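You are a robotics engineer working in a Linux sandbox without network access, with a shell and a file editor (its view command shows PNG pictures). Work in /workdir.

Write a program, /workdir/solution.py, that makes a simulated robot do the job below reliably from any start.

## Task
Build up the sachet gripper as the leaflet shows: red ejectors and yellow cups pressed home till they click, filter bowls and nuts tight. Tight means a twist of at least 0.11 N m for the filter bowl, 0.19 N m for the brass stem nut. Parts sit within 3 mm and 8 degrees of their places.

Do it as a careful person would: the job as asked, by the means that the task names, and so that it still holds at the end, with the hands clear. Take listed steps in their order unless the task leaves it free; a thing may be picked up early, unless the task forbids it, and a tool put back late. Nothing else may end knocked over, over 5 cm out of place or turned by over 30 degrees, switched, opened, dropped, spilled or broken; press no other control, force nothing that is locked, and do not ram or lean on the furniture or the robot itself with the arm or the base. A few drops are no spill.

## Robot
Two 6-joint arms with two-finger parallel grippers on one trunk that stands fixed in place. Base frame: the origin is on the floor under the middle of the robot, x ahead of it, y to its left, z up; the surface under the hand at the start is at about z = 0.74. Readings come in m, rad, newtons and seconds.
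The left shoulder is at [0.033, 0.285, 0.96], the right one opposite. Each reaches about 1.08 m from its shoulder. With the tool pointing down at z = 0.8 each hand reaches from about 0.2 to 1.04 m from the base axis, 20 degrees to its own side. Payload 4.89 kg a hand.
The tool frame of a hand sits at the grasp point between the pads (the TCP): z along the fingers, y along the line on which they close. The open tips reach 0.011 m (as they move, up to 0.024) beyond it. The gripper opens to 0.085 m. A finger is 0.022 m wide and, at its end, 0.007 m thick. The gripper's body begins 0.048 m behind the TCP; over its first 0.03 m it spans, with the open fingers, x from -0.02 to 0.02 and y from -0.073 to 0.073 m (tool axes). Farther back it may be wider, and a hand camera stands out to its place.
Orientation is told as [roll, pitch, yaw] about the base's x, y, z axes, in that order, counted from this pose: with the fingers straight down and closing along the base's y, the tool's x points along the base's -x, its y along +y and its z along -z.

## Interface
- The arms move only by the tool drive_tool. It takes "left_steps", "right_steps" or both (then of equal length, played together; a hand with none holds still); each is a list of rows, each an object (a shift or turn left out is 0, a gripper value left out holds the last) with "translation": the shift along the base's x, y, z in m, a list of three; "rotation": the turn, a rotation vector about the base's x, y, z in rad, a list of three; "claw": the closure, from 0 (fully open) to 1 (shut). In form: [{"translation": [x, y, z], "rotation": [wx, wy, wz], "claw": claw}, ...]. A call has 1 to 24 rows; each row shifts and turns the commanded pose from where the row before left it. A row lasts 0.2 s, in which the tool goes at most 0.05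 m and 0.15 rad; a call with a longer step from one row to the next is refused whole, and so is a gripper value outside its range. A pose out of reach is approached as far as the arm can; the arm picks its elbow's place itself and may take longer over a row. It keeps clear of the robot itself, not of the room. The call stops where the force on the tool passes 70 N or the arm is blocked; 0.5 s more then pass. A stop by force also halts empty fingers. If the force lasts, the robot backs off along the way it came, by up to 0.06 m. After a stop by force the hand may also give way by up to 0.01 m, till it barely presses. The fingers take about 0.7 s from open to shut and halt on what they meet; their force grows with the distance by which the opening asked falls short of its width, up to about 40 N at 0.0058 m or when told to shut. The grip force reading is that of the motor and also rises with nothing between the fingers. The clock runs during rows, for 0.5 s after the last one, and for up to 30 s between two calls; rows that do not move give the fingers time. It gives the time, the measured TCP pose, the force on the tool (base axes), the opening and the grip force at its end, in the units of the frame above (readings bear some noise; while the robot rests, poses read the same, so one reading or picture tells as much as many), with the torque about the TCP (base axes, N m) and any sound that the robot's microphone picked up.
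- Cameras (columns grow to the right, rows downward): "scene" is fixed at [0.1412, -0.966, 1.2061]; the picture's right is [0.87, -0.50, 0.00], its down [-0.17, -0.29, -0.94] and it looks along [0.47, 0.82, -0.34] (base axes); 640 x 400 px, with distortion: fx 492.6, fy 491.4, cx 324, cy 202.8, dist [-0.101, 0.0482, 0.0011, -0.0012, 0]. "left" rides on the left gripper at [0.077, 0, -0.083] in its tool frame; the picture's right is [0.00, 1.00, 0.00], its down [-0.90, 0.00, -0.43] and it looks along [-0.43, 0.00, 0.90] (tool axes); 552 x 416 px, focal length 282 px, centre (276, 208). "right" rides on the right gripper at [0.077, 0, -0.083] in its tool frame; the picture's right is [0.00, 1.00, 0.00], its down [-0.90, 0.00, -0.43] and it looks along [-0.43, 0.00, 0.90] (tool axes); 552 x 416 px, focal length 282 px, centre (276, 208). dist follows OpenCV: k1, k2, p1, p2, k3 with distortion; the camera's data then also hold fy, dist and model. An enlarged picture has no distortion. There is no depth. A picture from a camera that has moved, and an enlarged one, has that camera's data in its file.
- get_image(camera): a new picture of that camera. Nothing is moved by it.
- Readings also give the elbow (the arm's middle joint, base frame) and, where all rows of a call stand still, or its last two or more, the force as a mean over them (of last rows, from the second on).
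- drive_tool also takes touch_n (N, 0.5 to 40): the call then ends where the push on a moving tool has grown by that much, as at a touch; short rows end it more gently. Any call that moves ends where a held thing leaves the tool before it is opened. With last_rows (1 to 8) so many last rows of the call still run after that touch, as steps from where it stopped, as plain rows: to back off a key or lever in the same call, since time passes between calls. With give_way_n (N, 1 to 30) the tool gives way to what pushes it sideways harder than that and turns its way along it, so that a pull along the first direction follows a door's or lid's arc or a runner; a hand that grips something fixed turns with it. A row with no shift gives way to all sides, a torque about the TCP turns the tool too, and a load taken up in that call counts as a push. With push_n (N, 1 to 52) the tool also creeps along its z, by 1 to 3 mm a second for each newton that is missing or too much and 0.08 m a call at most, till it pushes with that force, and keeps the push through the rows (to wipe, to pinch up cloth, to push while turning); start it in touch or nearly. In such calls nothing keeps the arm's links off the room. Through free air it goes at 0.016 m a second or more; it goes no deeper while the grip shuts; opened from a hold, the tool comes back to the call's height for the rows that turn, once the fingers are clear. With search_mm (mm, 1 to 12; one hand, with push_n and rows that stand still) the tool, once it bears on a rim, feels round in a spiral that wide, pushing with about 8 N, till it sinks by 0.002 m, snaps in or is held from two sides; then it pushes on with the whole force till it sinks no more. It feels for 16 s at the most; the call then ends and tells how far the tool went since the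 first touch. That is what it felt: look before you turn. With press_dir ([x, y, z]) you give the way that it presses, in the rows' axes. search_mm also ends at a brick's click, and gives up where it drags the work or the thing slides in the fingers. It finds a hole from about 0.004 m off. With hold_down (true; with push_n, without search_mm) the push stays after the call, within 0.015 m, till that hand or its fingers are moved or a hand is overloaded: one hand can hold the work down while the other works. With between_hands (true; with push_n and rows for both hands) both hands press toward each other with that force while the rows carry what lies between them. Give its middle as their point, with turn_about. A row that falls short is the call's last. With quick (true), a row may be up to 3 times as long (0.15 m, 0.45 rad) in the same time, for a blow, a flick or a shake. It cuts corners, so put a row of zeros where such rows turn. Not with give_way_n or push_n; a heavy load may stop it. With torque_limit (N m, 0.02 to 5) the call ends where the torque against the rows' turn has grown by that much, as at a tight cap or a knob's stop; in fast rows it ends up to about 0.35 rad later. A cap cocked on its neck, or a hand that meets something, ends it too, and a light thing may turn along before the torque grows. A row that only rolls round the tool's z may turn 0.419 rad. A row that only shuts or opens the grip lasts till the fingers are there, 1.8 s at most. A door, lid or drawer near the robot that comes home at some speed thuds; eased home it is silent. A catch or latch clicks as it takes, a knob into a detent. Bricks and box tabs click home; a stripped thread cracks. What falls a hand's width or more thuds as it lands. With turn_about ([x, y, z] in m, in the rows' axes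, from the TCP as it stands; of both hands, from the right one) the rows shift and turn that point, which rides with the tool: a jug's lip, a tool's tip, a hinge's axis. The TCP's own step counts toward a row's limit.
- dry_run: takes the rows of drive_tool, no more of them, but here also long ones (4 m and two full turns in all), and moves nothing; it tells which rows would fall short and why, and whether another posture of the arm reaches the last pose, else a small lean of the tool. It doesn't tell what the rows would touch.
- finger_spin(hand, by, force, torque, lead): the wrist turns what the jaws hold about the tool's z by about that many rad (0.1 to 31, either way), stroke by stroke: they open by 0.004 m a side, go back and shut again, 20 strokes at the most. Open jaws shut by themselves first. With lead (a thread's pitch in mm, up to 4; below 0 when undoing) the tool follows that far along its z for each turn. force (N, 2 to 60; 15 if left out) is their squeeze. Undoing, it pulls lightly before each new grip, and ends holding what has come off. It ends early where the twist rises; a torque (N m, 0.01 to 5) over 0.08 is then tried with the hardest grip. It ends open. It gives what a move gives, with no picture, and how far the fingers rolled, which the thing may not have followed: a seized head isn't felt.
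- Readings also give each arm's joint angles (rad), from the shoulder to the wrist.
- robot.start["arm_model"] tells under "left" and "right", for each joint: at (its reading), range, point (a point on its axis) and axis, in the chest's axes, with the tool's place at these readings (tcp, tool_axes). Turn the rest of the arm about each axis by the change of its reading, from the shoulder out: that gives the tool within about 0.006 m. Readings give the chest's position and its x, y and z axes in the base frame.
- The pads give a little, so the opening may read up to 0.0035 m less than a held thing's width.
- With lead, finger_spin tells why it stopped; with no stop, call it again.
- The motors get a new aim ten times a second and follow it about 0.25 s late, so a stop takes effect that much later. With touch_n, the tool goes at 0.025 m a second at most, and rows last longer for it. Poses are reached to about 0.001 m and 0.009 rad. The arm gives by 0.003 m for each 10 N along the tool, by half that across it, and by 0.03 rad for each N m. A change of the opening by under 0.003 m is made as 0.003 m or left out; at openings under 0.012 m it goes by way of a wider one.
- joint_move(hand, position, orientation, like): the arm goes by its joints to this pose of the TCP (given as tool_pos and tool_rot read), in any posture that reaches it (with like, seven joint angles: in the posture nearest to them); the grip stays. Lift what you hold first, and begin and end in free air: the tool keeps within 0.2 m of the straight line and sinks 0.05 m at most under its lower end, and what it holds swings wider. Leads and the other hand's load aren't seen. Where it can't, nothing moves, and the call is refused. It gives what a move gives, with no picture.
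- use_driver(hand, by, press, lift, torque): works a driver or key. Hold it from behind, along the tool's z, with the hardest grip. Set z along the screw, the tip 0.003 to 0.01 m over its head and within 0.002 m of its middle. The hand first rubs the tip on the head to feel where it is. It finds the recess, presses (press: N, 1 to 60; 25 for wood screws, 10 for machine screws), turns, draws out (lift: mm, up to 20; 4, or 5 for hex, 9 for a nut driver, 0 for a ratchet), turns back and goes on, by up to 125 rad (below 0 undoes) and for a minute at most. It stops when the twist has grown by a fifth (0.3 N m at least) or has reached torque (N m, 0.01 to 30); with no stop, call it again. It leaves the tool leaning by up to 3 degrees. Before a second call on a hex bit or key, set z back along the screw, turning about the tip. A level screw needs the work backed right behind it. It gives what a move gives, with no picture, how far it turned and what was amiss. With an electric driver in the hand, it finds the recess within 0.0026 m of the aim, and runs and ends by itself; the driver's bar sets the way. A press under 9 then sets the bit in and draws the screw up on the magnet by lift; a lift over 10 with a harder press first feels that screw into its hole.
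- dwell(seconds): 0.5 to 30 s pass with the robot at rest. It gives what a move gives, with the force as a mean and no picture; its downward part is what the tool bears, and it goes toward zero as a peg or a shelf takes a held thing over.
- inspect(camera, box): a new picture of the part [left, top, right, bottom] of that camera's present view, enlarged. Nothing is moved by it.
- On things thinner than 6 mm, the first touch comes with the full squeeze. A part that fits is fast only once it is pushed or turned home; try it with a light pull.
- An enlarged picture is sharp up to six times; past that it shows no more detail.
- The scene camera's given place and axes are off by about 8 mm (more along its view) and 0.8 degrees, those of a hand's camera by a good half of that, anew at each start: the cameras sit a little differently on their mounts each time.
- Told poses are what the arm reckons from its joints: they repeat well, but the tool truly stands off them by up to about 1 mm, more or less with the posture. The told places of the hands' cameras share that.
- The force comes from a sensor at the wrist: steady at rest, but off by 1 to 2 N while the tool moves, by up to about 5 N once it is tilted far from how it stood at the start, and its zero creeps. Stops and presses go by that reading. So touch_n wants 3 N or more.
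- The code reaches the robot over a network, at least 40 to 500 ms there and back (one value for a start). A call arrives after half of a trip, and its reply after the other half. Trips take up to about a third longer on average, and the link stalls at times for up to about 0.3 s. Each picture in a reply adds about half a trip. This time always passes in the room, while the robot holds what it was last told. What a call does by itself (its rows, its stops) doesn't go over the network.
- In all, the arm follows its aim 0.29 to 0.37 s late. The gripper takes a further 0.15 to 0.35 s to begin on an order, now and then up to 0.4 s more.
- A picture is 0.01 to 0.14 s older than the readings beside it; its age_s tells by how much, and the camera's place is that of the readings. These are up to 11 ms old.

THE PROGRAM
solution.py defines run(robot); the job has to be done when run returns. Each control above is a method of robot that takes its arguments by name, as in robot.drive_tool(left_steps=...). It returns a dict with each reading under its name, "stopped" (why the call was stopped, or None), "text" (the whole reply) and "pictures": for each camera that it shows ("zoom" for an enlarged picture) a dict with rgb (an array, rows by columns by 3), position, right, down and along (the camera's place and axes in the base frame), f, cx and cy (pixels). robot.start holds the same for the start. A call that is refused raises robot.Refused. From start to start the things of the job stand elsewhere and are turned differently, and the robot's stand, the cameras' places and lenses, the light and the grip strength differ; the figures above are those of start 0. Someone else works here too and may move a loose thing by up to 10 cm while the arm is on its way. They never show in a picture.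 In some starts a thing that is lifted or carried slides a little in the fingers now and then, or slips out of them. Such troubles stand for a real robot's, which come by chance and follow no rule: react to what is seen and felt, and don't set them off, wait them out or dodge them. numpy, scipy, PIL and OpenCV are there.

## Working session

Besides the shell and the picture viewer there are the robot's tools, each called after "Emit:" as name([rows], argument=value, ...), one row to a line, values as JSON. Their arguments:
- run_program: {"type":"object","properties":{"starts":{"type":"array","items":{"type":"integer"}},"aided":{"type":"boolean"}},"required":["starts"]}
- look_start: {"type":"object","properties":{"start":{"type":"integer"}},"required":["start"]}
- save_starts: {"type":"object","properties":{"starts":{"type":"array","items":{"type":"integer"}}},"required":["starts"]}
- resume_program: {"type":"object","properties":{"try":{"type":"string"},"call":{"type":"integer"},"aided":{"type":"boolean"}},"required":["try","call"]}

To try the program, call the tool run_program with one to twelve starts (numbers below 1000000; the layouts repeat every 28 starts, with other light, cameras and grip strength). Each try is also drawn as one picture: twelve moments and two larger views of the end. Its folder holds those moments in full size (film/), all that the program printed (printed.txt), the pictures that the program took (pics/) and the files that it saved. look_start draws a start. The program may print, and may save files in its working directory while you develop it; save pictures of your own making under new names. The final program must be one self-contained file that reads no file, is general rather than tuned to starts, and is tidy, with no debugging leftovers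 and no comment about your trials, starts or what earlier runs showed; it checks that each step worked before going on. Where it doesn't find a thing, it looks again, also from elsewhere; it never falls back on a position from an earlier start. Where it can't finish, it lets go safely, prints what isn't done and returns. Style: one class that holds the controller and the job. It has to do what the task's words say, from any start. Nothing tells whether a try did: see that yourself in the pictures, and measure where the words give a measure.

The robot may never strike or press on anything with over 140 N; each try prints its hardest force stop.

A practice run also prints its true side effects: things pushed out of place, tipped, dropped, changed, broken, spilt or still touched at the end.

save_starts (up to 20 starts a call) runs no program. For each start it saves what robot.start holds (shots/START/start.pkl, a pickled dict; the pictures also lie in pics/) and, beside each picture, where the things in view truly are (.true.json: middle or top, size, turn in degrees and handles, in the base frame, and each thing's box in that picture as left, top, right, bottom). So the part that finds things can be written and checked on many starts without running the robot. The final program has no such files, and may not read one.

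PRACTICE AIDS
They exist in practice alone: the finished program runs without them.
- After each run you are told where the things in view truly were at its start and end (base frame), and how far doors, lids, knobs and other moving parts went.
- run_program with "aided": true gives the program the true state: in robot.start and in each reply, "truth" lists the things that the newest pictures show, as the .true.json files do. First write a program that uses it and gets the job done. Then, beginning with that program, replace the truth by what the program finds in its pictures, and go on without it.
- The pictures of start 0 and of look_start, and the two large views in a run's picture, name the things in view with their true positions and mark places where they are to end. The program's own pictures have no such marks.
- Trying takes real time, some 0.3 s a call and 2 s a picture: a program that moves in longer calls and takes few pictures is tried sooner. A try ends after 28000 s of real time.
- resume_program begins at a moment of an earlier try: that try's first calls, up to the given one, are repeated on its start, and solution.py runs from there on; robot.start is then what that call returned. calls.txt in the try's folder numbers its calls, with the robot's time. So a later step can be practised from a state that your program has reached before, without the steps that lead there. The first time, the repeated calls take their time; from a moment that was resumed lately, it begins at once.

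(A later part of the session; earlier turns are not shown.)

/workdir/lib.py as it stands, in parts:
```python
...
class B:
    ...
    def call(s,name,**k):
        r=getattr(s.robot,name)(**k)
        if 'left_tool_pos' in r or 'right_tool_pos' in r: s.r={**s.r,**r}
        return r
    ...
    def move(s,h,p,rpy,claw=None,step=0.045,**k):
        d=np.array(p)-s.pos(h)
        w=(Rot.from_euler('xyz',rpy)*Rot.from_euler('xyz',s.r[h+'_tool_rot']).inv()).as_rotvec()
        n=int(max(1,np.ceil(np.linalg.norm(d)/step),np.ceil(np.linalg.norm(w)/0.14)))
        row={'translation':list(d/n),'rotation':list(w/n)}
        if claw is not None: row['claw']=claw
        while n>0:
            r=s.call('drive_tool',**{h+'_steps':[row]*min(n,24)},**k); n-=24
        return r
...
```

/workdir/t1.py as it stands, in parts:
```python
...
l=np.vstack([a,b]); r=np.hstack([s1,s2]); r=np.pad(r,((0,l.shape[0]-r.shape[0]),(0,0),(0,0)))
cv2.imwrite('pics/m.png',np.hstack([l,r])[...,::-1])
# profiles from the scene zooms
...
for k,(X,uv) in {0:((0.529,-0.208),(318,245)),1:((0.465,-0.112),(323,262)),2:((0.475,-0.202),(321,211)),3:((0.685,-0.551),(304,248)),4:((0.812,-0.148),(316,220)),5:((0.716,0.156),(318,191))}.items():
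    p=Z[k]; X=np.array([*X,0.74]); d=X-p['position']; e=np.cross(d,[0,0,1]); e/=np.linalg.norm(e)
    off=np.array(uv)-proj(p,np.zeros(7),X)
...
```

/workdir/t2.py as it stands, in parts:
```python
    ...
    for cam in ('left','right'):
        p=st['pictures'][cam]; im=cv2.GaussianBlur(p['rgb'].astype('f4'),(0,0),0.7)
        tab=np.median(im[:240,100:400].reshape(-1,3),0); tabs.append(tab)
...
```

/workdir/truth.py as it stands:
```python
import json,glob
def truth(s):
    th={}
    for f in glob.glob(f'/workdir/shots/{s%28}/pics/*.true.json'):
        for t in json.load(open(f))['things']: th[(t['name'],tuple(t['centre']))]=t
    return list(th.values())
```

```bash
cd /workdir; mkdir -p src; cat > src/a_head.py <<'E'
"""Builds up the sachet gripper with two arms and their hand cameras.

The order is the leaflet's: ejectors, filter elements, filter bowls, spacer
sleeves, backing plate, stem nuts, cups.  Lengths are in m, angles in rad.
"""
from collections import namedtuple
from itertools import permutations
from types import SimpleNamespace

import cv2
import numpy as np
from scipy import ndimage
from scipy.optimize import least_squares
from scipy.spatial.transform import Rotation

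BENCH = 0.74
BENCH_TINT = np.array([0.9, 1.0, 0.97], np.float32)
DECK = BENCH + 0.055                    # top of the manifold block
BLOCK = np.array([0.06, 0.11, 0.022])   # half depth, half length, thickness
PITCH, ROW = 0.085, 0.042               # between stations, between rows
STEM, STEM_RADIUS = 0.06, 0.005
PLATE_HALF, PLATE_REST = 0.108, 0.012   # half length, height of its rests

CLEAR = DECK + 0.09                     # what travels stays above this height
HOVER = CLEAR + 0.03
OPEN, TIP = 0.085, 0.024                # widest gap, fingertips beyond the TCP
REACH = (0.27, 0.875)                   # from an arm's first axis
WRIST = 2.85                            # roll used to either side
DOWN = np.diag([-1.0, 1.0, -1.0])
UP = np.array([0.0, 0.0, 1.0])
SIDE = {"left": 1.0, "right": -1.0}

# hue: of its colour (None: white); band: the coloured stretch above its foot;
# grip: fingertips above its foot; row: where it goes on the block;
# entry, rest, seat: its foot above the deck where it meets its counterpart,
# where it stops under a light push, and when it is home.
Kind = namedtuple("Kind", "name hue radius height band grip row entry rest seat lead torque",
                  defaults=(0.0, 0.0))
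EJECTOR = Kind("ejector", 2, 0.008, 0.036, (0.016, 0.036), 0.021, 0, 0.0, -0.004, -0.016)
FILTER = Kind("filter element", None, 0.006, 0.036, (0.0, 0.036), 0.018, 1, 0.01, 0.0, 0.0)
BOWL = Kind("filter bowl", 210, 0.0145, 0.05, (0.038, 0.05), 0.033, 1, 0.036, 0.006, 0.0,
            0.002, 0.22)
SLEEVE = Kind("spacer sleeve", 26, 0.01, 0.022, (0.0, 0.022), 0.006, -1, STEM, 0.0, 0.0)
PLATE = Kind("backing plate", 146, 0.017, 0.008, (0.0, 0.008), 0.0, -1, STEM, 0.022, 0.022)
NUT = Kind("stem nut", 45, 0.013, 0.014, (0.003, 0.014), 0.0045, -1, STEM, 0.039, 0.03,
           0.0015, 0.33)
CUP = Kind("cup", 67, 0.014, 0.03, (0.0, 0.03), 0.004, -1, STEM, 0.058, 0.046)
STEPS = (EJECTOR, FILTER, BOWL, SLEEVE, PLATE, NUT, CUP)


class SachetGripperJob:
    """The controller and the job."""

    class GiveUp(Exception):
        """The job cannot be finished."""

    def __init__(self, robot):
        self.robot = robot
        self.state = dict(robot.start)
        chest = np.array(robot.start["chest position"])
        self.pivot = {hand: (chest + robot.start["arm_model"][hand]["point"][0])[:2]
                      for hand in SIDE}
        self.mount = {hand: np.zeros(7) for hand in SIDE}   # shift, turn, focal error
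        self.tint = {}
        self.sites = {}         # hand -> the block's x, y, yaw as that hand sees it
        self.leaflet = np.zeros((0, 2))
        self.clutter = np.zeros((0, 2))
        self.loose = []
        self.done = []          # (kind, station)
        self.active = None
        self.load = None

    # ---------------------------------------------------------------- geometry

    @staticmethod
    def turn(yaw, pitch=0.0):
        return Rotation.from_euler("yz", [pitch, yaw]).as_matrix()

    @staticmethod
    def wrap(angle, period=2 * np.pi):
        return (angle + period / 2) % period - period / 2

    @staticmethod
    def cylinder(radius, low, high):
        angle = np.linspace(0, 2 * np.pi, 40, endpoint=False)
        ring = radius * np.c_[np.cos(angle), np.sin(angle), 0 * angle]
        return np.vstack([ring + low * UP, ring + high * UP])

    @staticmethod
    def slab(half_x, half_y, low, high, corner=0.008):
        rim = [(half_x - corner, half_y), (half_x, half_y - corner)]
        return np.array([(i * x, j * y, z) for x, y in rim for i in (1, -1) for j in (1, -1)
                         for z in (low, high)])

    def shapes(self, kind):
        """Convex outlines of a part about its foot, with -1 for holes."""
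        if kind is PLATE:
            hole = self.cylinder(0.005, kind.height, kind.height)
            return [(self.slab(PLATE_HALF, kind.radius, *kind.band), 1)] + [
                (hole + [k * PITCH, 0, 0], -1) for k in (-1, 0, 1)]
        body = [(self.cylinder(kind.radius, *kind.band), 1)]
        if kind is FILTER:
            body.append((self.cylinder(0.0056, kind.height, kind.height), 1))
        return body

    def site(self, hand):
        return self.sites.get(hand, next(iter(self.sites.values())))

    def on_block(self, site, points):
        """Block coordinates (origin on the deck's middle) to base coordinates."""
        return np.asarray(points) @ self.turn(site[2]).T + [site[0], site[1], DECK]

    def in_block(self, site, points):
        return (np.asarray(points)[..., :2] - site[:2]) @ self.turn(site[2])[:2, :2]

    def block_distance(self, hand, points):
        outside = np.abs(self.in_block(self.site(hand), points)) - BLOCK[:2]
        return np.linalg.norm(np.maximum(outside, 0), axis=-1)

    def station(self, hand, kind, index):
        return self.on_block(self.site(hand), [kind.row * ROW, index * PITCH, kind.seat])

    def fitted(self, hand):
        """Point sets of the block and all that stands on it."""
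        site = self.site(hand)
        solids = [self.slab(*BLOCK[:2], -BLOCK[2], 0)]
        for index in (-1, 0, 1):
            solids.append(self.cylinder(STEM_RADIUS, 0, STEM) + [-ROW, index * PITCH, 0])
            solids.append(self.cylinder(0.01, 0, 0.01) + [ROW, index * PITCH, 0])
        for kind, index in self.done:
            solid = (self.slab(kind.radius, PLATE_HALF, 0, kind.height) if kind is PLATE
                     else self.cylinder(kind.radius, 0, kind.height))
            solids.append(solid + [kind.row * ROW, index * PITCH, kind.seat])
        return [self.on_block(site, solid) for solid in solids]

E
cat > src/b_motion.py <<'E'
    # ------------------------------------------------------------------ motion

    def tcp(self, hand):
        return np.array(self.state[hand + "_tool_pos"], float)

    def axes(self, hand):
        return Rotation.from_euler("xyz", self.state[hand + "_tool_rot"]).as_matrix() @ DOWN

    def gap(self, hand):
        return self.state[hand + "_finger_gap"]

    def heading(self, hand, point):
        """The tool's yaw over that point with the wrist in the middle of its range."""
        dx, dy = np.asarray(point)[:2] - self.pivot[hand]
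        return np.arctan2(dy, dx) + SIDE[hand] * np.arcsin(min(0.134 / np.hypot(dx, dy), 1))

    def yaw(self, hand):
        """The tool's yaw, counted on past half a turn as the wrist is wound."""
        joints = self.state[hand + "_joint angles"]
        wound = SIDE[hand] * (joints[6] - joints[0])
        return wound + self.wrap(self.state[hand + "_tool_rot"][2] - wound)

    def reaches(self, hand, point):
        return REACH[0] <= np.linalg.norm(np.asarray(point)[:2] - self.pivot[hand]) <= REACH[1]

    def within_reach(self, hand, point, margin=0.0):
        arm = np.asarray(point)[:2] - self.pivot[hand]
        length = np.linalg.norm(arm)
        return self.pivot[hand] + arm * np.clip(length, REACH[0], REACH[1] - margin) / length

    def drive(self, hand, rows, **options):
        """Plays rows; a stop or a sound in any of its calls is in the reply."""
        text = ""
        for first in range(0, len(rows), 24):
            reply = self.robot.drive_tool(**{hand + "_steps": rows[first:first + 24]}, **options)
            self.state.update(reply)
            text += reply["text"]
            if reply["stopped"]:
                break
        return SimpleNamespace(stopped=reply["stopped"], text=text)

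    @staticmethod
    def claw(gap):
        return {"claw": float(np.clip(1 - gap / OPEN, 0, 1))}

    def move(self, hand, *points, yaw=None, pitch=0.0, gap=None, step=0.048, **options):
        """Straight lines through the points; the tool turns on the last of them."""
        at, axes = self.tcp(hand), self.axes(hand)
        begin = np.array([self.yaw(hand), self.state[hand + "_tool_rot"][1]])
        swing = np.array([begin[0] if yaw is None else yaw, pitch]) - begin
        rows = []
        for number, point in enumerate(points, 1):
            last = number == len(points)
            count = int(max(1, np.ceil(np.linalg.norm(point - at) / step),
                            last * np.ceil(np.linalg.norm(swing) / 0.135)))
            for k in range(1, count + 1):
                aim = self.turn(*(begin + last * swing * k / count)) @ DOWN
                rows.append({"translation": ((point - at) / count).tolist(),
                             "rotation": Rotation.from_matrix(aim @ axes.T).as_rotvec().tolist()})
                axes = aim
            rows += [] if last else [{}]
            at = np.asarray(point, float)
        if gap is not None:
            rows[-count].update(self.claw(gap))
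        return self.drive(hand, rows, **options)

    def travel(self, hand, point, yaw=None, gap=None):
        """Goes to a point over the top of everything, with the other arm out of the way."""
        if self.active not in (None, hand):
            self.park(self.active)
        self.active = hand
        at = self.tcp(hand)
        middle = self.heading(hand, point)
        yaw = np.clip(self.yaw(hand) if yaw is None else yaw, middle - WRIST, middle + WRIST)
        level = min(point[2], HOVER + 0.03)
        way = [np.r_[at[:2], level]] if at[2] < level - 0.012 else []
        self.move(hand, *way, np.asarray(point, float), yaw=yaw, gap=gap)
        if np.linalg.norm(self.tcp(hand) - point) > 0.01:
            self.move(hand, np.asarray(point, float), yaw=yaw)
        return np.linalg.norm(self.tcp(hand) - point) < 0.01

    def park(self, hand):
        self.active = hand
        self.travel(hand, [0.45, 0.55 * SIDE[hand], HOVER + 0.06])
        self.active = None

    def roll(self, hand, angle, step, before=(), **options):
        count = int(np.ceil(abs(angle) / step))
        return self.drive(hand, [*before] + [{"rotation": [0, 0, angle / count]}] * count,
                          **options)

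E
cat > src/c_vision.py <<'E'
    # ---------------------------------------------------------------- pictures

    def view(self, hand, picture):
        view = SimpleNamespace(hand=hand, picture=picture, scores={}, level=None,
                               tcp=self.tcp(hand), axes=self.axes(hand), gap=self.gap(hand))
        view.rgb = cv2.GaussianBlur(picture["rgb"].astype(np.float32), (0, 0), 0.7)
        return view

    def photograph(self, hand):
        return self.view(hand, self.robot.get_image(camera=hand)["pictures"][hand])

    def close_up(self, hand, points, least=130):
        """An enlarged picture that holds the points."""
        whole = self.robot.start["pictures"][hand]
        height, width = whole["rgb"].shape[:2]
        first = np.array(self.robot.start[hand + "_tool_pos"])
        carried = self.axes(hand) @ (Rotation.from_euler(
            "xyz", self.robot.start[hand + "_tool_rot"]).as_matrix() @ DOWN).T
        now = dict(whole, position=self.tcp(hand) + carried @ (whole["position"] - first),
                   **{key: carried @ whole[key] for key in ("right", "down", "along")})
        pixels = self.project(SimpleNamespace(hand=hand, picture=now), points)
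        low, high = pixels.min(0), pixels.max(0)
        frame = np.array([width, height])
        size = frame * np.clip(max((high - low + 30) / frame), least / width, 1)
        corner = np.clip((low + high - size) / 2, 0, frame - size)
        box = [int(value) for value in (*corner, *(corner + size))]
        return self.view(hand, self.robot.inspect(camera=hand, box=box)["pictures"]["zoom"])

    def camera(self, view, mount=None):
        mount = self.mount[view.hand] if mount is None else mount
        picture = view.picture
        axes = np.array([picture["right"], picture["down"], picture["along"]]).T
        return (picture["position"] + axes @ mount[:3],
                axes @ cv2.Rodrigues(mount[3:6])[0], picture["f"] * (1 + mount[6]),
                np.array([picture["cx"], picture["cy"]]) - 0.5)

    def project(self, view, points, mount=None):
        place, axes, focal, centre = self.camera(view, mount)
        seen = (np.asarray(points) - place) @ axes
        return centre + focal * seen[..., :2] / np.maximum(seen[..., 2:], 0.005)

    def on_level(self, view, pixels, height):
        place, axes, focal, centre = self.camera(view)
        flat = (np.asarray(pixels, float) - centre) / focal
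        rays = np.concatenate([flat, np.ones_like(flat[..., :1])], -1) @ axes.T
        return place + rays * (height - place[2]) / np.minimum(rays[..., 2:], -0.01)

    def pixel_size(self, view, point):
        place, axes, focal, _ = self.camera(view)
        return max((point - place) @ axes[:, 2], 0.02) / focal

    def ground(self, view, height=BENCH):
        rows, columns = np.indices(view.rgb.shape[:2])
        return self.on_level(view, np.stack([columns, rows], -1), height)

    def silhouette(self, view, solids, grow=0):
        mask = np.zeros(view.rgb.shape[:2], np.uint8)
        for solid in solids:
            pixels = np.clip(self.project(view, solid), -5000, 5000).round().astype(np.int32)
            cv2.fillConvexPoly(mask, cv2.convexHull(pixels), 1)
        return cv2.dilate(mask, np.ones((2 * grow + 1,) * 2, np.uint8)) > 0

    def fingers(self, view, grow=0):
        """Where the hand's own fingers are in the picture."""
        half = view.gap / 2
        tip = self.tip(view.gap)
        pad = [(x, y, z) for x in (-0.011, 0.011) for y, z in (
            (half, tip), (half + 0.008, tip), (half, tip - 0.04), (half + 0.02, tip - 0.04))]
        link = [(x, y, z) for x in (-0.02, 0.02) for y, z in (
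            (half, tip - 0.038), (half + 0.032, tip - 0.045), (0.008, -0.07), (0.075, -0.07))]
        solids = [np.array(part) * [1, side, 1] @ view.axes.T + view.tcp
                  for part in (pad, link) for side in (1, -1)]
        return self.silhouette(view, solids, grow)

    @staticmethod
    def tip(gap):
        """How far the fingertips reach beyond the TCP; they swing on an arc."""
        return np.sqrt(0.0575 ** 2 - (gap / 2 - 0.0055) ** 2) - 0.033

    def balance(self, views):
        """Takes each camera's colour cast from the bench, which fills most of a wide view."""
        for hand in SIDE:
            colours = []
            for view in (view for view in views if view.hand == hand):
                spot = self.ground(view)[::4, ::4]
                bench = (np.abs(spot[..., 0] - 0.52) < 0.27) & (np.abs(spot[..., 1] + 0.1) < 0.45)
                colour = view.rgb[::4, ::4][bench & ~self.fingers(view, 4)[::4, ::4]]
                colours.append(colour / np.maximum(colour[:, 1:2], 1))
            self.tint[hand] = (np.median(np.vstack(colours), 0) / BENCH_TINT).astype(np.float32)

    def colours(self, view):
        """Hue, saturation, and brightness as a multiple of the bench's."""
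        if view.level is None:
            rgb = view.rgb / self.tint[view.hand]
            soft = cv2.GaussianBlur(rgb, (0, 0), 2) + 1
            off = np.linalg.norm(soft / soft[..., 1:2] - BENCH_TINT, axis=-1)
            bench = (off < 0.05) & (soft[..., 1] > 35)
            view.level = np.median(soft[..., 1][bench if bench.mean() > 0.03 else off >= 0])
            share = (bench & (soft[..., 1] > 0.7 * view.level)).astype(np.float32)
            local = [cv2.blur(cv2.blur(layer, (61, 61)), (61, 61))
                     for layer in (share * soft[..., 1], share)]
            local = (local[0] + 0.02 * view.level) / (local[1] + 0.02)
            view.hue = cv2.cvtColor(rgb / 512, cv2.COLOR_RGB2HSV)[..., 0]
            view.vivid = (rgb.max(-1) - rgb.min(-1)) / (rgb.max(-1) + 0.15 * view.level)
            view.bright = rgb.mean(-1) / (local * BENCH_TINT.mean())
            view.warm = (rgb[..., 0] + 10) / (rgb[..., 1] + 10)
        return view

    def score(self, view, kind):
        """How much each pixel looks like that kind of part, from 0 to about 1."""
        if kind not in view.scores:
            self.colours(view)
            white = np.clip(np.log(view.bright + 0.05) / 0.55 + 3 * (view.warm - 0.92), -0.3, 1.6)
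            white = np.where(view.vivid < 0.25, white, 0)
            if kind is FILTER:
                score = white
            else:
                width = 10 if kind in (SLEEVE, NUT) else 17
                off = self.wrap(view.hue - kind.hue, 360) / width
                score = np.minimum(view.vivid / 0.7, 1.1) * np.exp(-off ** 4)
                if kind is CUP:
                    view.yellow = score
                    score = np.maximum(score, np.clip(white, 0, 1))
            view.scores[kind] = score.astype(np.float32)
        return view.scores[kind]

    @staticmethod
    def sample(image, pixels):
        return ndimage.map_coordinates(image, [pixels[..., 1], pixels[..., 0]], order=1,
                                       mode="constant", cval=np.nan)

    def edges(self, view, score, hidden, solid, sign, span):
        """Walks round a solid's outline and finds the nearest falling edge across it."""
        hull = cv2.convexHull(self.project(view, solid).astype(np.float32))[:, 0].astype(float)
        sides = np.roll(hull, -1, 0) - hull
        lengths = np.linalg.norm(sides, axis=1) + 1e-9
        ends = np.cumsum(lengths)
        count = int(np.clip(ends[-1] / 4, 24, 120))
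        along = (np.arange(count) + 0.5) * ends[-1] / count
        side = np.searchsorted(ends, along)
        spots = hull[side] + sides[side] * (1 - (ends[side] - along) / lengths[side])[:, None]
        normals = sides[side][:, ::-1] * [1, -1] / lengths[side][:, None]
        normals *= np.sign(((spots - hull.mean(0)) * normals).sum(1))[:, None]
        offsets = np.arange(-span - 3, span + 3.01, 0.5)
        profile = self.sample(score, spots[:, None] + offsets[:, None] * normals[:, None])
        shown = ~np.isnan(profile).any(1) & (self.sample(hidden, spots) < 0.5)
        slope = -sign * ndimage.gaussian_filter1d(np.nan_to_num(profile), 2.5, order=1) * 10
        best = np.argmax((slope * np.exp(-(offsets / (1.5 * span)) ** 2))[:, 5:-5], 1) + 5
        before, peak, after = (slope[np.arange(count), best + k] for k in (-1, 0, 1))
        fine = np.clip(0.5 * (after - before) / np.maximum(2 * peak - before - after, 1e-6), -1, 1)
        reach = (spots * normals).sum(1) + offsets[best] + 0.5 * fine
        weight = np.where(peak > 0.12, np.sqrt(np.clip(peak / 0.6, 0, 1)), 0)
        return normals[shown], reach[shown], weight[shown]

    def fit(self, view, score, shapes, pose, guess, slack, hidden=None, span=0.004):
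        """Fits outlines to the edges of a score picture.

        pose(parameters) gives foot and axes; slack is how far each parameter may stray.
        Returns the parameters and the share of the visible outline that agrees.
        """
        hidden = np.float32(self.fingers(view) if hidden is None else hidden)
        guess = np.array(guess, float)
        pixel = self.pixel_size(view, pose(guess)[0])
        unit = max(0.0003 / pixel, 0.5)

        def solids(parameters):
            foot, axes = pose(parameters[:-1])
            return [points @ axes.T + foot for points, _ in shapes]

        def misses(parameters):
            return np.concatenate([
                reach - (normals @ self.project(view, solid).T).max(1, initial=-1e9)
                - sign * parameters[-1] for solid, (normals, reach, _), (_, sign)
                in zip(solids(parameters), found, shapes)]) / unit

        def cost(parameters):
            miss = misses(parameters)
            return np.r_[weight * np.sign(miss) * np.sqrt(np.log1p(miss ** 2)),
                         (parameters[:-1] - guess) / slack, 2 * parameters[-1] / unit]

        parameters = np.r_[guess, 0.0]
        for share in (1, 0.5, 0.3):
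            found = [self.edges(view, score, hidden, solid, sign, max(share * span / pixel, 2))
                     for solid, (_, sign) in zip(solids(parameters), shapes)]
            weight = np.concatenate([edge[2] for edge in found])
            if np.count_nonzero(weight) < 8:
                return guess, 0.0
            parameters = least_squares(cost, parameters, x_scale=np.r_[slack * np.ones(len(guess)), 5],
                                       method="lm", max_nfev=60, xtol=1e-4, ftol=1e-4).x
        return parameters[:-1], float(np.mean((np.abs(misses(parameters)) < 2.2) & (weight > 0)))

E
cat > src/d_block.py <<'E'
    # ------------------------------------------------- the block and the cameras

    def spot_block(self, view):
        """The block's x, y, yaw from its pattern of dark bosses and holes, or None."""
        grey = view.rgb.mean(-1)
        size = int(0.036 / self.pixel_size(view, self.on_level(view, [276, 100], DECK))) | 1
        around = cv2.morphologyEx(grey, cv2.MORPH_CLOSE, np.ones((size, size), np.uint8))
        dark = (grey < 0.55 * around) & (around > self.colours(view).level) & (view.vivid < 0.4)
        _, _, stats, middles = cv2.connectedComponentsWithStats(dark.astype(np.uint8))
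        spots = self.on_level(view, middles[1:], DECK + 0.003)
        widths = np.sqrt(stats[1:, 4] * 4 / np.pi) * [self.pixel_size(view, p) for p in spots]
        bosses = spots[(widths > 0.015) & (widths < 0.03), :2]
        holes = spots[(widths > 0.006) & (widths < 0.015), :2]
        for one, other in permutations(bosses, 2):
            line, middle = other - one, (one + other) / 2
            if abs(np.linalg.norm(line) - 2 * PITCH) > 0.012:
                continue
            yaw = np.arctan2(-line[0], line[1])
            site = np.r_[middle - ROW * np.array([np.cos(yaw), np.sin(yaw)]), yaw]
            wanted = self.on_block(site, [[0, k * PITCH, 0] for k in (-1, 0, 1)])[:, :2]
            hits = sum(np.any(np.linalg.norm(holes - p, axis=1) < 0.006) for p in wanted)
            if hits >= 2 and np.linalg.norm(bosses - middle, axis=1).min() < 0.006:
                return site
        return None

    def landmarks(self, view, site):
        """(block coordinates, pixel) of the bosses and holes that show clearly."""
        score = -np.clip(view.rgb.mean(-1) / np.percentile(view.rgb.mean(-1), 80), 0, 1)
        marks = []
        for index in (-1, 0, 1):
            for row, solid in ((1, self.cylinder(0.01, 0, 0.01)),
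                               (0, self.cylinder(0.0058, -0.0005, -0.0005))):
                mark = np.array([row * ROW, index * PITCH, 0])
                guess = self.on_block(site, mark)[:2]
                xy, quality = self.fit(view, score, [(solid, 1)], self.standing(DECK), guess, 0.01)
                if quality > 0.7:
                    mark[2] = solid[:, 2].mean()
                    marks.append((mark, self.project(view, np.r_[xy, DECK + mark[2]])))
        return marks

    def solve_mount(self, hand, views, sites):
        """Finds how the camera sits on the hand, and the block, from views all round it."""
        site = np.mean(sites, 0)
        for _ in range(2):
            marks = [self.landmarks(view, seen) for view, seen in zip(views, sites)]
            marked = [(view, *map(np.array, zip(*found))) for view, found in zip(views, marks)
                      if len(found) >= 3]
            if len(marked) < 3:
                return False

            def misses(unknown):
                return np.concatenate([
                    (self.project(view, self.on_block(unknown[7:], points), unknown[:7]) - pixels)
                    .ravel() * self.pixel_size(view, np.r_[site[:2], DECK])
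                    for view, points, pixels in marked])

            def cost(unknown):
                miss = misses(unknown) / 0.0004
                return np.r_[np.sign(miss) * np.sqrt(np.log1p(miss ** 2)),
                             unknown[:7] / ([0.006] * 3 + [0.015] * 3 + [0.003])]

            unknown = np.r_[self.mount[hand], site]
            unknown = least_squares(lambda u: np.r_[misses(u) / 0.0004, u[:7] / 0.01], unknown,
                                    x_scale=0.01).x
            unknown = least_squares(cost, unknown, x_scale=0.01).x
            self.mount[hand], site = unknown[:7], unknown[7:]
            sites = [site] * len(views)
        self.sites[hand] = site
        self.trace("mount", hand, unknown, np.std(misses(unknown)), len(misses(unknown)) // 2)
        return np.median(np.abs(misses(unknown))) < 0.0006

    def calibrate(self, hand):
        if hand in self.calibrated:
            return
        views, sites = [], []
        for height, yaws in ((0.04, (0, 1.3, 2.6, -1.3, -2.6)), (0.08, (-2, -0.7, 0.7, 2))):
            middle = self.on_block(self.site(hand), [ROW / 2, 0, 0])
            point = np.r_[self.within_reach(hand, middle, 0.01), HOVER + height]
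            for yaw in yaws:
                self.travel(hand, point, gap=OPEN)
                self.roll(hand, self.heading(hand, point) + yaw - self.yaw(hand), 0.41)
                view = self.close_up(hand, self.on_block(
                    self.site(hand), self.slab(0.035, 0.1, 0, 0.01) + [ROW / 2, 0, 0]))
                seen = self.spot_block(view)
                views.append(view)
                sites.append(self.site(hand) if seen is None else seen)
            if self.solve_mount(hand, views, sites):
                self.calibrated.add(hand)
                return
        raise self.GiveUp(f"the {hand} camera does not show the block clearly")

E
cat > src/e_parts.py <<'E'
    # ------------------------------------------------------------- loose parts

    def standing(self, height):
        """The pose of an upright part from its x, y and, where it matters, yaw."""
        return lambda p: (np.r_[p[:2], height], self.turn(p[2]) if len(p) > 2 else np.eye(3))

    @staticmethod
    def floor(kind):
        return BENCH + PLATE_REST if kind is PLATE else BENCH

    def hidden(self, view):
        """Where something stands between the camera and the bench."""
        grow = int(0.002 / self.pixel_size(view, np.r_[view.tcp[:2], DECK])) + 1
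        return self.fingers(view, 2) | self.silhouette(view, self.fitted(view.hand), grow)

    def in_work_area(self, hand, points):
        offset = np.asarray(points)[..., :2] - self.site(hand)[:2]
        inside = (np.abs(offset[..., 1] + 0.03) < 0.52) & (np.abs(offset[..., 0]) < 0.38)
        if len(self.leaflet):
            low, high = self.leaflet.min(0), self.leaflet.max(0)
            inside &= ~((points[..., 0] > low[0] - 0.004) & (points[..., 1] > low[1] - 0.03)
                        & (points[..., 1] < high[1] + 0.03))
        return inside

    def measure(self, view, kind, guess, height=None, hidden=None, span=0.004):
        """Fits an upright part near the guess; says also how well it fills its outline."""
        pose = self.standing(self.floor(kind) if height is None else height)
        hidden = self.hidden(view) if hidden is None else hidden
        score, shapes = self.score(view, kind), self.shapes(kind)
        slack = np.array([0.01, 0.01, 0.1][:len(guess)])
        place, quality = self.fit(view, score, shapes, pose, guess, slack, hidden, span)
        foot, axes = pose(place)
        solid = shapes[0][0] @ axes.T + foot
        pixel = self.pixel_size(view, foot)
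        inner = self.silhouette(view, [solid])
        near, far = (self.silhouette(view, [solid], int(d / pixel) + k)
                     for d, k in ((0.001, 1), (0.003, 3)))
        area = cv2.contourArea(cv2.convexHull(self.project(view, solid).astype(np.float32)))
        within, ring = score[inner & ~hidden] > 0.4, score[far & ~near & ~hidden] > 0.4
        return SimpleNamespace(
            kind=kind, place=place, foot=foot, axes=axes, quality=quality, pixel=pixel, mask=near,
            shown=min(within.size / max(area, 1), 1), cover=within.sum() / max(within.size, 1),
            spill=ring.sum() / max(ring.size, 1))

    def plate_guess(self, view, mask):
        """Centre line of the green patch; along it, the shift at which the holes agree."""
        height = self.floor(PLATE) + PLATE.height
        points = self.on_level(view, np.argwhere(mask)[:, ::-1], height)[:, :2]
        middle = points.mean(0)
        way = np.linalg.eigh(np.cov(points.T))[1][:, 1]
        along = (points - middle) @ way
        across = (points - middle) @ [-way[1], way[0]]
        shifts = np.arange(-0.1, 0.1, 0.001)
        misfit = [np.mean(np.abs(along - s) > PLATE_HALF) + 10 * np.mean(
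            np.hypot(self.wrap(along - s, PITCH), across) < 0.004) for s in shifts]
        return np.r_[middle + shifts[np.argmin(misfit)] * way, np.arctan2(way[1], way[0])]

    def detect(self, view, kind, hidden, allowed):
        """The parts of one kind that stand on the bench in this picture."""
        score = self.score(view, kind)
        mask = (score > (0.6 if kind is FILTER else 0.45)) & ~hidden & allowed
        found = []
        count, labels, stats, middles = cv2.connectedComponentsWithStats(mask.astype(np.uint8))
        for label in range(1, count):
            pixel = self.pixel_size(view, self.on_level(view, middles[label], BENCH + kind.height))
            disc = np.pi * (kind.radius / pixel) ** 2
            blob = labels == label if 0.3 * disc < stats[label, 4] < 20 * disc else None
            for _ in range(3):
                if blob is None or blob.sum() < (2 if kind is PLATE else 0.3) * disc:
                    break
                if kind is PLATE:
                    guesses = [self.plate_guess(view, blob)]
                else:
                    filled = cv2.GaussianBlur(score * blob, (0, 0), 0.8 * kind.radius / pixel)
                    peak = np.unravel_index(filled.argmax(), filled.shape)[::-1]
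                    guesses = [self.on_level(view, peak, BENCH + height)[:2]
                               for height in (np.mean(kind.band), kind.height)]
                part = max((self.measure(view, kind, guess, hidden=hidden, span=0.006)
                            for guess in guesses), key=lambda part: part.quality + part.cover)
                blob = blob & ~part.mask
                part.sure = (part.quality * part.shown * min(part.cover / 0.7, 1)
                             * (1 - part.spill))
                self.trace("candidate", view, part)
                if part.quality > 0.5 and part.cover > 0.45 and part.spill < 0.3 \
                        and part.shown > 0.4:
                    found.append(part)
        return found

    def note(self, view, kinds=STEPS):
        """Brings the list of loose parts up to date with a wide picture."""
        hidden = self.hidden(view)
        allowed = self.in_work_area(view.hand, self.ground(view, BENCH + 0.01))
        taken = np.zeros_like(hidden)
        for kind in (kind for kind in (PLATE, BOWL, EJECTOR, SLEEVE, CUP, NUT, FILTER)
                     if kind in kinds):
            seen = self.detect(view, kind, hidden, allowed & ~taken)
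            known = [part for part in self.loose if part.kind is kind]
            for part in seen:
                taken |= part.mask
                part.worth = part.sure ** 2 / part.pixel * (1 + 2 * (view.hand in self.calibrated))
                twin = min(known, default=None, key=lambda k: np.linalg.norm(k.foot - part.foot))
                if twin is not None and np.linalg.norm(twin.foot - part.foot) < 0.022:
                    known = [other for other in known if other is not twin]
                    if part.worth > 0.5 * twin.worth:
                        vars(twin).update(vars(part))
                else:
                    self.loose.append(part)
            for part in known:
                spot = self.silhouette(view, [self.shapes(kind)[0][0] @ part.axes.T + part.foot], 2)
                if spot.any() and not (spot[[0, -1]].any() or spot[:, [0, -1]].any()) \
                        and np.mean(hidden[spot]) < 0.1 \
                        and np.mean(self.score(view, kind)[spot] > 0.4) < 0.04:
                    self.forget(part)

    def forget(self, part):
        self.loose = [other for other in self.loose if other is not part]

    def map_surroundings(self, views):
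        """Finds the leaflet's foot and the low, dark things that fingers have to miss."""
        feet, clutter = [], []
        for view in views:
            self.colours(view)
            hidden = self.hidden(view)
            ground = self.ground(view)
            offset = self.in_block(self.site(view.hand), ground)
            paper = (view.bright > 1.25) & (view.vivid < 0.2) & ~hidden & (offset[..., 0] > 0.1) \
                & (np.abs(offset[..., 1]) < 0.35)
            paper = cv2.morphologyEx(paper.astype(np.uint8), cv2.MORPH_OPEN, np.ones((2, 2)))
            count, labels = cv2.connectedComponents(paper)
            for label in range(1, count):
                points = ground[labels == label][:, :2]
                if len(points) > 300 and np.ptp(points[:, 1]) > 0.1:
                    feet.append(points[points[:, 0] < points[:, 0].min() + 0.012])
            dark = (view.bright < 0.42) & ~self.fingers(view, 12) & ~hidden
            dark = cv2.morphologyEx(dark.astype(np.uint8), cv2.MORPH_OPEN, np.ones((5, 5))) > 0
            clutter.append(self.on_level(view, np.argwhere(dark)[:, ::-1], BENCH + 0.012)[:, :2])
            self.trace("surround", view, paper, dark)
        if feet:
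            nearest = min(foot[:, 0].min() for foot in feet)
            feet = np.vstack(feet)
            self.leaflet = np.unique((feet[feet[:, 0] < nearest + 0.03] / 0.005).round(), axis=0) * 0.005
        self.clutter = np.unique((np.vstack(clutter) / 0.004).round(), axis=0) * 0.004

    def survey(self):
        views = [self.view(hand, self.robot.start["pictures"][hand]) for hand in SIDE]
        for hand, spots in (("left", ((0.72, 0.24), (0.38, 0.24))),
                            ("right", ((0.38, -0.36), (0.72, -0.36), (0.58, -0.1)))):
            for spot in spots:
                self.travel(hand, [*spot, 1.07], 0.0, OPEN)
                views.append(self.photograph(hand))
        self.balance(views)
        further = iter([(x, y) for x in (0.45, 0.68) for y in (-0.25, 0.0)])
        seen = [self.spot_block(view) for view in views]
        while all(site is None for site in seen):
            spot = next(further, None)
            if spot is None:
                raise self.GiveUp("the block was not found")
            self.travel("right", [*spot, 1.0], 0.0)
            seen.append(self.spot_block(self.photograph("right")))
        self.sites["right"] = next(site for site in reversed(seen) if site is not None)
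        self.calibrate("right")
        self.map_surroundings(views)
        for view in views:
            self.note(view)

E
cat > off.py <<'E'
"""offline helpers"""
import pickle,numpy as np,cv2,glob,json,types,time
np.set_printoptions(precision=4,suppress=True,linewidth=170)
src=''.join(open(f).read() for f in sorted(glob.glob('/workdir/src/*.py')))
exec(compile(src,'sol','exec'))
class Job(SachetGripperJob):
    def trace(s,*a):
        s.log.append(a)
def job(start):
    j=Job(types.SimpleNamespace(start=start)); j.log=[]; j.calibrated=set(); return j
def shot(s): return pickle.load(open(f'/workdir/shots/{s}/start.pkl','rb'))
NAMES={'ejector cartridge':EJECTOR,'filter element':FILTER,'filter bowl':BOWL,'spacer sleeve':SLEEVE,'backing plate':PLATE,'brass stem nut':NUT,'bellows cup':CUP}
E
cat > t3.py <<'E'
from off import *
j=job(shot(0)); D=pickle.load(open('runs/005_start0/D.pkl','rb'))
j.balance([j.view(h,j.robot.start['pictures'][h]) for h in SIDE]); print(j.tint)
def V(d):
    j.state['right_tool_pos']=d['pos']; j.state['right_tool_rot']=d['rot']; return j.view('right',d['pic'])
for tag in ('blk','blkz'):
    j.mount['right']=np.zeros(7)
    vs=[V(d) for d in D if d['tag']==tag]
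    ss=[j.spot_block(v) for v in vs]; print(ss)
    for sel in (range(7),(0,2,3,5,6),(0,1,4,5),(0,1,2,3,4,5,6,7,8,10)):
        j.mount['right']=np.zeros(7); t=time.time()
        print(j.solve_mount('right',[vs[i] for i in sel],[ss[i] if ss[i] is not None else ss[0] for i in sel]),*j.log[-1][2:],round(time.time()-t,1))
E
python3 t3.py
```

```text
{'left': array([0.9868, 1.    , 1.0315], dtype=float32), 'right': array([1.039 , 1.    , 0.9881], dtype=float32)}
[array([ 0.629 , -0.1485, -0.011 ]), array([ 0.6299, -0.1496, -0.0095]), None, array([ 0.6278, -0.1524, -0.004 ]), array([ 0.628 , -0.1487, -0.0038]), array([ 0.6273, -0.1505, -0.0018]), array([ 0.6256, -0.1509, -0.0175]), None, None, None, array([ 0.6282, -0.1472, -0.0074]), None]
True [ 0.002  -0.0017 -0.0029 -0.0064 -0.0131 -0.0083 -0.0001  0.628  -0.1501 -0.0034] 0.00031438632054963777 42 0.5
True [ 0.0018 -0.0018 -0.0029 -0.007  -0.012  -0.0075 -0.0002  0.628  -0.1501 -0.0042] 0.0003184694580965166 30 0.4
True [ 0.0017 -0.0006 -0.0028 -0.0026 -0.0114 -0.0064 -0.0002  0.628  -0.1499 -0.0037] 0.00031066942475632356 24 0.3
True [ 0.0018 -0.0022 -0.0032 -0.0086 -0.0119 -0.0093  0.0004  0.6279 -0.1501 -0.0025] 0.00032797877425226 59 0.7
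[array([ 0.629 , -0.1485, -0.0113]), array([ 0.6297, -0.1496, -0.0097]), array([ 0.6295, -0.1519, -0.0052]), array([ 0.6281, -0.1525, -0.0046]), array([ 0.6279, -0.1488, -0.005 ]), array([ 0.6272, -0.1481, -0.0021]), array([ 0.6265, -0.1519, -0.0081]), None, None, None, array([ 0.6282, -0.1471, -0.0083]), None]
True [ 0.002  -0.0018 -0.0029 -0.0067 -0.0132 -0.0075 -0.0003  0.628  -0.1501 -0.0037] 0.0002800703418687866 42 0.5
True [ 0.0018 -0.002  -0.0028 -0.0076 -0.0121 -0.0067 -0.0004  0.628  -0.1501 -0.0045] 0.0002849139313296979 30 0.4
True [ 0.0018 -0.0008 -0.0027 -0.0034 -0.012  -0.0068 -0.0003  0.6281 -0.15   -0.0035] 0.00026411952431038753 24 0.3
True [ 0.0016 -0.0021 -0.0031 -0.0084 -0.011  -0.0098  0.0003  0.628  -0.1501 -0.001 ] 0.00028976650740297413 59 0.7
```

```bash
cd /workdir; cat > t3.py <<'E'
from off import *
j=job(shot(0)); D=pickle.load(open('runs/005_start0/D.pkl','rb'))
j.balance([j.view(h,j.robot.start['pictures'][h]) for h in SIDE])
def V(d,mode):
    j.state['right_tool_pos']=d['pos']; j.state['right_tool_rot']=d['rot']; p=dict(d['pic'])
    A=j.axes('right')
    if mode: p.update(position=d['pos']+A@[0.0768,0,-0.083],right=A@[0,1,0],down=A@[-0.9028,0,-0.43],along=A@[-0.43,0,0.9028])
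    return j.view('right',p)
for mode in (0,1):
    vs=[V(d,mode) for d in D if d['tag']=='blkz']; j.mount['right']=np.array([0.0016,-0.0021,-0.0031,-0.0084,-0.011,-0.0098,0])
    sel=(0,1,2,3,4,5,6,7,8,10)
    print(j.solve_mount('right',[vs[i] for i in sel],[np.array([0.628,-0.15,0])]*10),*j.log[-1][2:])
    acc={}
    for i in sel:
        r=[]
        for m,px in j.landmarks(vs[i],j.sites['right']):
            X=j.on_block(j.sites['right'],m); e=(j.on_level(vs[i],px,X[2])-X)[:2]*1000; r.append((tuple(m[:2].round(3)),e))
        mu=np.mean([e for _,e in r],0); print(i,mu.round(2),np.std([e for _,e in r],0).round(2),end='; ')
        for k,e in r: acc.setdefault(k,[]).append(e-mu)
    print(); print([np.mean(v,0).round(2) for k,v in acc.items()])
E
python3 t3.py
cat > t4.py <<'E'
from off import *
from truth import truth
import sys
tot={};bad=[]
for d in sorted(glob.glob('shots/*'),key=lambda d:int(d[6:])):
    s=int(d[6:]); st=shot(s); j=job(st); vs=[j.view(h,st['pictures'][h]) for h in ('right','left')]; j.balance(vs); t=time.time()
    ss=[j.spot_block(v) for v in vs]
    if all(x is None for x in ss): print(s,'no block'); continue
    for v,x in zip(vs,ss):
        if x is not None: j.sites[v.hand]=x
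    j.map_surroundings(vs)
    for v in vs: j.note(v)
    T=truth(s); miss=[]
    for th in T:
        k=NAMES[th['name']]
        if not any(p.kind is k and np.linalg.norm(p.foot[:2]-th['centre'][:2])<0.02 for p in j.loose):
            for v in vs:
                u=j.project(v,np.array(th['centre']))
                if 12<u[0]<540 and 12<u[1]<400 and not j.hidden(v)[int(u[1])-4:int(u[1])+5,int(u[0])-4:int(u[0])+5].any(): miss.append(k.name[:8]); bad.append((v,u,'M'+k.name)); break
    extra=[]
    for k in STEPS:
        e=[p for p in j.loose if p.kind is k and not any(NAMES[th['name']] is k and np.linalg.norm(p.foot[:2]-th['centre'][:2])<0.02 for th in T)]
        if len(e)>(k in(BOWL,NUT,CUP)):
            for p in e:
                extra.append((k.name[:8],round(p.sure,2)))
                v=[l[1] for l in j.log if l[0]=='candidate' and np.allclose(l[2].foot,p.foot)][0]; bad.append((v,j.project(v,p.foot+[0,0,k.height/2]),'X'+k.name))
    x=j.site('right')
    print(s,x.round(3),len(j.loose),'leaf',(j.leaflet.min(0)-x[:2]).round(2) if len(j.leaflet) else None,miss,extra,round(time.time()-t,1))
tiles=[]
for v,u,n in bad[:60]:
    im=cv2.resize(cv2.getRectSubPix(v.picture['rgb'],(50,50),tuple(map(float,u))),(150,150),interpolation=cv2.INTER_CUBIC); cv2.putText(im,n,(2,12),0,0.4,(255,255,0)); tiles.append(im)
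while len(tiles)%10 or not tiles: tiles.append(np.zeros((150,150,3),'u1'))
cv2.imwrite('pics/m.png',np.vstack([np.hstack(tiles[i:i+10]) for i in range(0,len(tiles),10)])[...,::-1])
E
python3 t4.py
```

```text
True [ 0.0016 -0.0021 -0.0031 -0.0084 -0.011  -0.0098  0.0003  0.628  -0.1501 -0.001 ] 0.00028972809633894984 59
0 [-0.11 -0.03] [0.29 0.26]; 1 [ 0.1  -0.04] [0.26 0.4 ]; 2 [ 0.15 -0.34] [0.12 0.44]; 3 [-0.06 -0.08] [0.08 0.37]; 4 [-0.05  0.1 ] [0.23 0.18]; 5 [ 0.26 -0.25] [0.24 0.14]; 6 [-0.11  0.16] [0.09 0.17]; 7 [-0.09 -0.04] [0.22 0.2 ]; 8 [0.07 0.15] [0.53 0.25]; 10 [-0.21 -0.06] [0.34 0.25]; 
[array([ 0.33, -0.4 ]), array([-0.1,  0.3]), array([ 0.18, -0.19]), array([-0.22,  0.3 ]), array([ 0.1 , -0.08]), array([-0.26,  0.03])]
True [ 0.0021 -0.0017 -0.0029 -0.0068 -0.0131 -0.008  -0.0003  0.6277 -0.1497 -0.0042] 0.00027740134561132123 59
0 [0.06 0.07] [0.32 0.23]; 1 [ 0.27 -0.1 ] [0.26 0.38]; 2 [ 0.18 -0.11] [0.12 0.44]; 3 [-0.05  0.04] [0.1  0.38]; 4 [-0.01  0.06] [0.25 0.18]; 5 [ 0.16 -0.02] [0.25 0.15]; 6 [-0.04  0.03] [0.12 0.16]; 7 [-0.33 -0.01] [0.21 0.21]; 8 [ 0.12 -0.25] [0.57 0.28]; 10 [-0.03 -0.04] [0.34 0.26]; 
[array([ 0.35, -0.42]), array([-0.08,  0.3 ]), array([ 0.18, -0.19]), array([-0.22,  0.29]), array([ 0.09, -0.06]), array([-0.28,  0.03])]
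0 [ 0.628 -0.147 -0.02 ] 17 leaf [ 0.22 -0.24] [] [] 0.9
1 [ 0.528 -0.05   0.004] 13 leaf [ 0.19 -0.02] ['filter e', 'backing '] [] 0.9
2 [ 0.629 -0.042  0.   ] 18 leaf [ 0.23 -0.21] [] [] 0.8
3 [ 0.525 -0.049 -0.003] 13 leaf [ 0.23 -0.27] [] [] 0.8
4 [ 0.623 -0.098  0.009] 18 leaf [ 0.23 -0.19] [] [] 1.1
5 [ 0.681 -0.048  0.006] 17 leaf [ 0.22 -0.18] [] [] 0.8
6 [ 0.577 -0.198 -0.004] 18 leaf [ 0.23 -0.07] [] [] 0.7
7 [ 0.527 -0.143  0.002] 17 leaf [ 0.24 -0.24] ['filter e'] [] 0.9
8 [ 0.627 -0.102 -0.003] 19 leaf [ 0.22 -0.22] [] [('filter e', np.float64(0.38)), ('filter e', np.float64(0.39))] 0.9
9 no block
10 [ 0.578 -0.105 -0.002] 14 leaf [ 0.22 -0.12] [] [] 0.9
11 [ 0.723 -0.106 -0.001] 25 leaf [ 0.22 -0.25] ['ejector'] [('ejector', np.float64(1.0)), ('filter b', np.float64(1.0)), ('filter b', np.float64(1.0)), ('stem nut', np.float64(1.0)), ('stem nut', np.float64(0.83)), ('cup', np.float64(0.96)), ('cup', np.float64(0.45))] 1.1
12 [ 0.581 -0.101  0.007] 14 leaf [ 0.17 -0.04] [] [] 0.9
13 [ 0.534 -0.209 -0.005] 18 leaf [ 0.23 -0.22] [] [] 0.9
28 [ 0.626 -0.149 -0.008] 19 leaf [ 0.22 -0.23] [] [('cup', np.float64(1.0)), ('cup', np.float64(0.33))] 0.9
29 [ 0.531 -0.05   0.011] 14 leaf [ 0.19 -0.02] ['filter e'] [] 0.6
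30 [ 0.631 -0.049 -0.007] 18 leaf [ 0.23 -0.24] [] [('spacer s', np.float64(0.37))] 0.9
31 [ 0.524 -0.044  0.   ] 13 leaf [ 0.24 -0.27] [] [] 0.8
32 [ 0.629 -0.099  0.012] 19 leaf [ 0.23 -0.2 ] [] [] 1.0
33 [ 0.678 -0.047  0.005] 17 leaf [ 0.24 -0.18] [] [] 0.8
34 [ 0.573 -0.2   -0.003] 20 leaf [ 0.22 -0.19] [] [('filter e', np.float64(0.36))] 0.9
35 [ 0.53  -0.15   0.002] 18 leaf [ 0.23 -0.24] ['filter e'] [('filter e', np.float64(0.34))] 0.8
36 [ 0.63  -0.093 -0.004] 17 leaf [ 0.21 -0.21] [] [] 0.9
37 [ 0.581 -0.255 -0.003] 19 leaf [ 0.22 -0.04] [] [('filter e', np.float64(0.43))] 1.1
38 [ 0.578 -0.093 -0.006] 14 leaf [ 0.23 -0.22] [] [] 0.8
39 no block
40 [ 0.584 -0.099  0.003] 15 leaf [ 0.17 -0.05] [] [] 0.9
41 [ 0.53  -0.202 -0.016] 15 leaf [ 0.23 -0.22] [] [] 0.9
56 [ 0.629 -0.155 -0.002] 18 leaf [ 0.22 -0.24] [] [] 0.9
57 [ 0.529 -0.049  0.006] 17 leaf [ 0.19 -0.04] ['filter e'] [('spacer s', np.float64(0.36)), ('cup', np.float64(0.96)), ('cup', np.float64(0.54))] 1.0
58 [ 0.63  -0.046 -0.009] 18 leaf [ 0.22 -0.22] [] [] 1.0
59 [ 0.522 -0.048  0.007] 15 leaf [ 0.23 -0.27] [] [('filter e', np.float64(0.52))] 1.0
60 [ 0.631 -0.101  0.002] 17 leaf [ 0.22 -0.19] [] [] 1.0
61 [ 0.684 -0.05   0.002] 18 leaf [ 0.23 -0.18] [] [] 0.8
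```

View /workdir/pics/m.png

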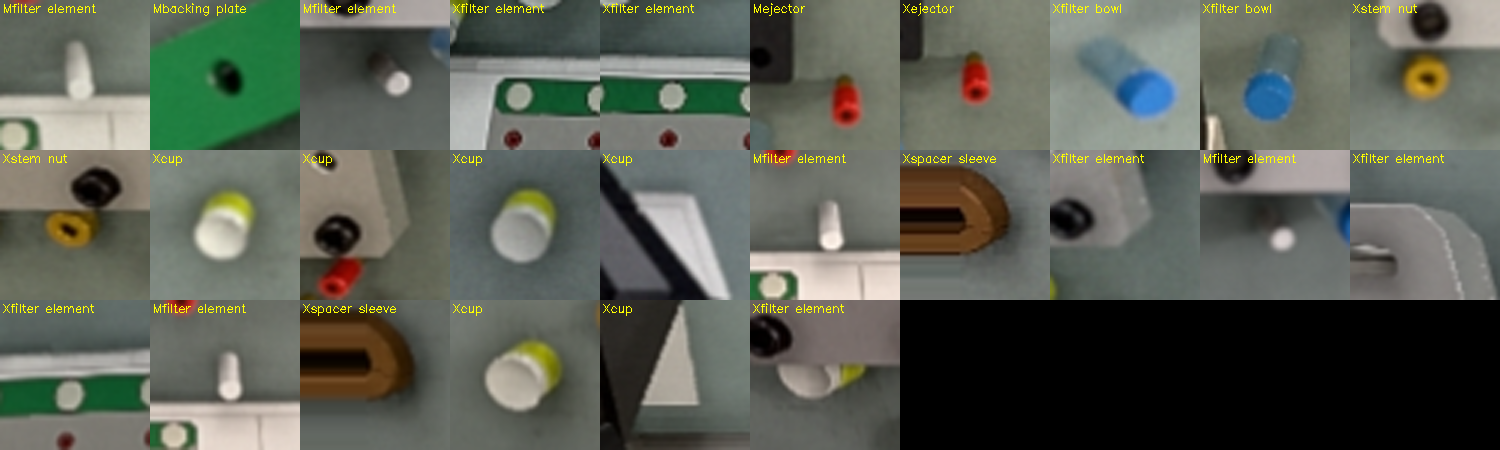

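```bash
cd /workdir; python3 - <<'E'
from off import *
from truth import truth
B={0:(.628,-.15),1:(.528,-.05),2:(.628,-.05),3:(.528,-.05),4:(.628,-.1),5:(.678,-.05),6:(.578,-.2),7:(.528,-.15),8:(.628,-.1),9:(.578,-.25),10:(.578,-.1),11:(.728,-.1),12:(.578,-.1),13:(.528,-.2)}
j=job(shot(0))
for s,b in B.items():
    j.sites={'right':np.r_[b,0]}; out=[]; far=[]
    for t in truth(s):
        k=NAMES[t['name']]; c=np.array(t['centre'])
        if k is PLATE:
            pts=j.slab(PLATE_HALF,0.017,0,0)@j.turn(np.radians(t['yaw'])).T+c; out.append(('plate',round(j.block_distance('right',pts).min()*1000)))
        else:
            d=j.block_distance('right',c)
            if d<0.035: out.append((k.name[:9],round(d*1000)))
        if not j.reaches('right',c): far.append((k.name[:9],bool(j.reaches('left',c))))
    print(s,out,far,[[int(j.reaches(h,j.on_block(j.sites['right'],[ROW,i*PITCH,0]))) for i in(-1,0,1)] for h in SIDE],max(t['centre'][0]-b[0] for t in truth(s)).__round__(3))
E
```

```text
0 [('plate', 0)] [('ejector', True)] [[0, 1, 1], [1, 1, 1]] 0.218
1 [('spacer sl', 10), ('plate', 56), ('filter bo', 33)] [('filter el', True), ('filter el', True)] [[1, 1, 1], [1, 1, 1]] 0.195
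2 [('plate', 6), ('filter bo', 35)] [('filter el', True), ('spacer sl', True), ('filter el', True), ('ejector', True), ('filter bo', True)] [[1, 1, 1], [1, 1, 1]] 0.178
3 [('spacer sl', 29), ('plate', 61), ('ejector', 19)] [('filter el', True)] [[1, 1, 1], [1, 1, 1]] 0.191
4 [('plate', 32), ('filter bo', 23), ('ejector', 29)] [('spacer sl', True), ('spacer sl', True), ('ejector', True)] [[1, 1, 1], [1, 1, 1]] 0.16
5 [('filter el', 25), ('plate', 67), ('ejector', 34)] [('filter el', True), ('spacer sl', True), ('spacer sl', False)] [[1, 1, 1], [1, 1, 1]] 0.197
6 [('spacer sl', 17), ('plate', 8), ('ejector', 20)] [] [[0, 1, 1], [1, 1, 1]] 0.173
7 [('filter el', 12), ('spacer sl', 33), ('plate', 75), ('filter bo', 23), ('stem nut', 13)] [] [[1, 1, 1], [1, 1, 1]] 0.196
8 [('filter el', 31), ('plate', 15), ('stem nut', 33)] [('filter el', True), ('ejector', True), ('ejector', True)] [[1, 1, 1], [1, 1, 1]] 0.229
9 [('spacer sl', 28), ('plate', 61)] [('filter bo', True)] [[0, 1, 1], [1, 1, 1]] 0.262
10 [('spacer sl', 19), ('plate', 0), ('cup', 19), ('ejector', 14)] [('filter el', True), ('filter el', True), ('spacer sl', True), ('ejector', True)] [[1, 1, 1], [1, 1, 1]] 0.259
11 [('spacer sl', 21), ('plate', 75), ('ejector', 35)] [('spacer sl', False), ('ejector', True), ('filter bo', True)] [[0, 0, 1], [1, 1, 1]] 0.146
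12 [('filter el', 29), ('spacer sl', 34), ('plate', 51)] [('ejector', True)] [[1, 1, 1], [1, 1, 1]] 0.175
13 [('plate', 0), ('ejector', 11)] [] [[1, 1, 1], [1, 1, 1]] 0.175
```

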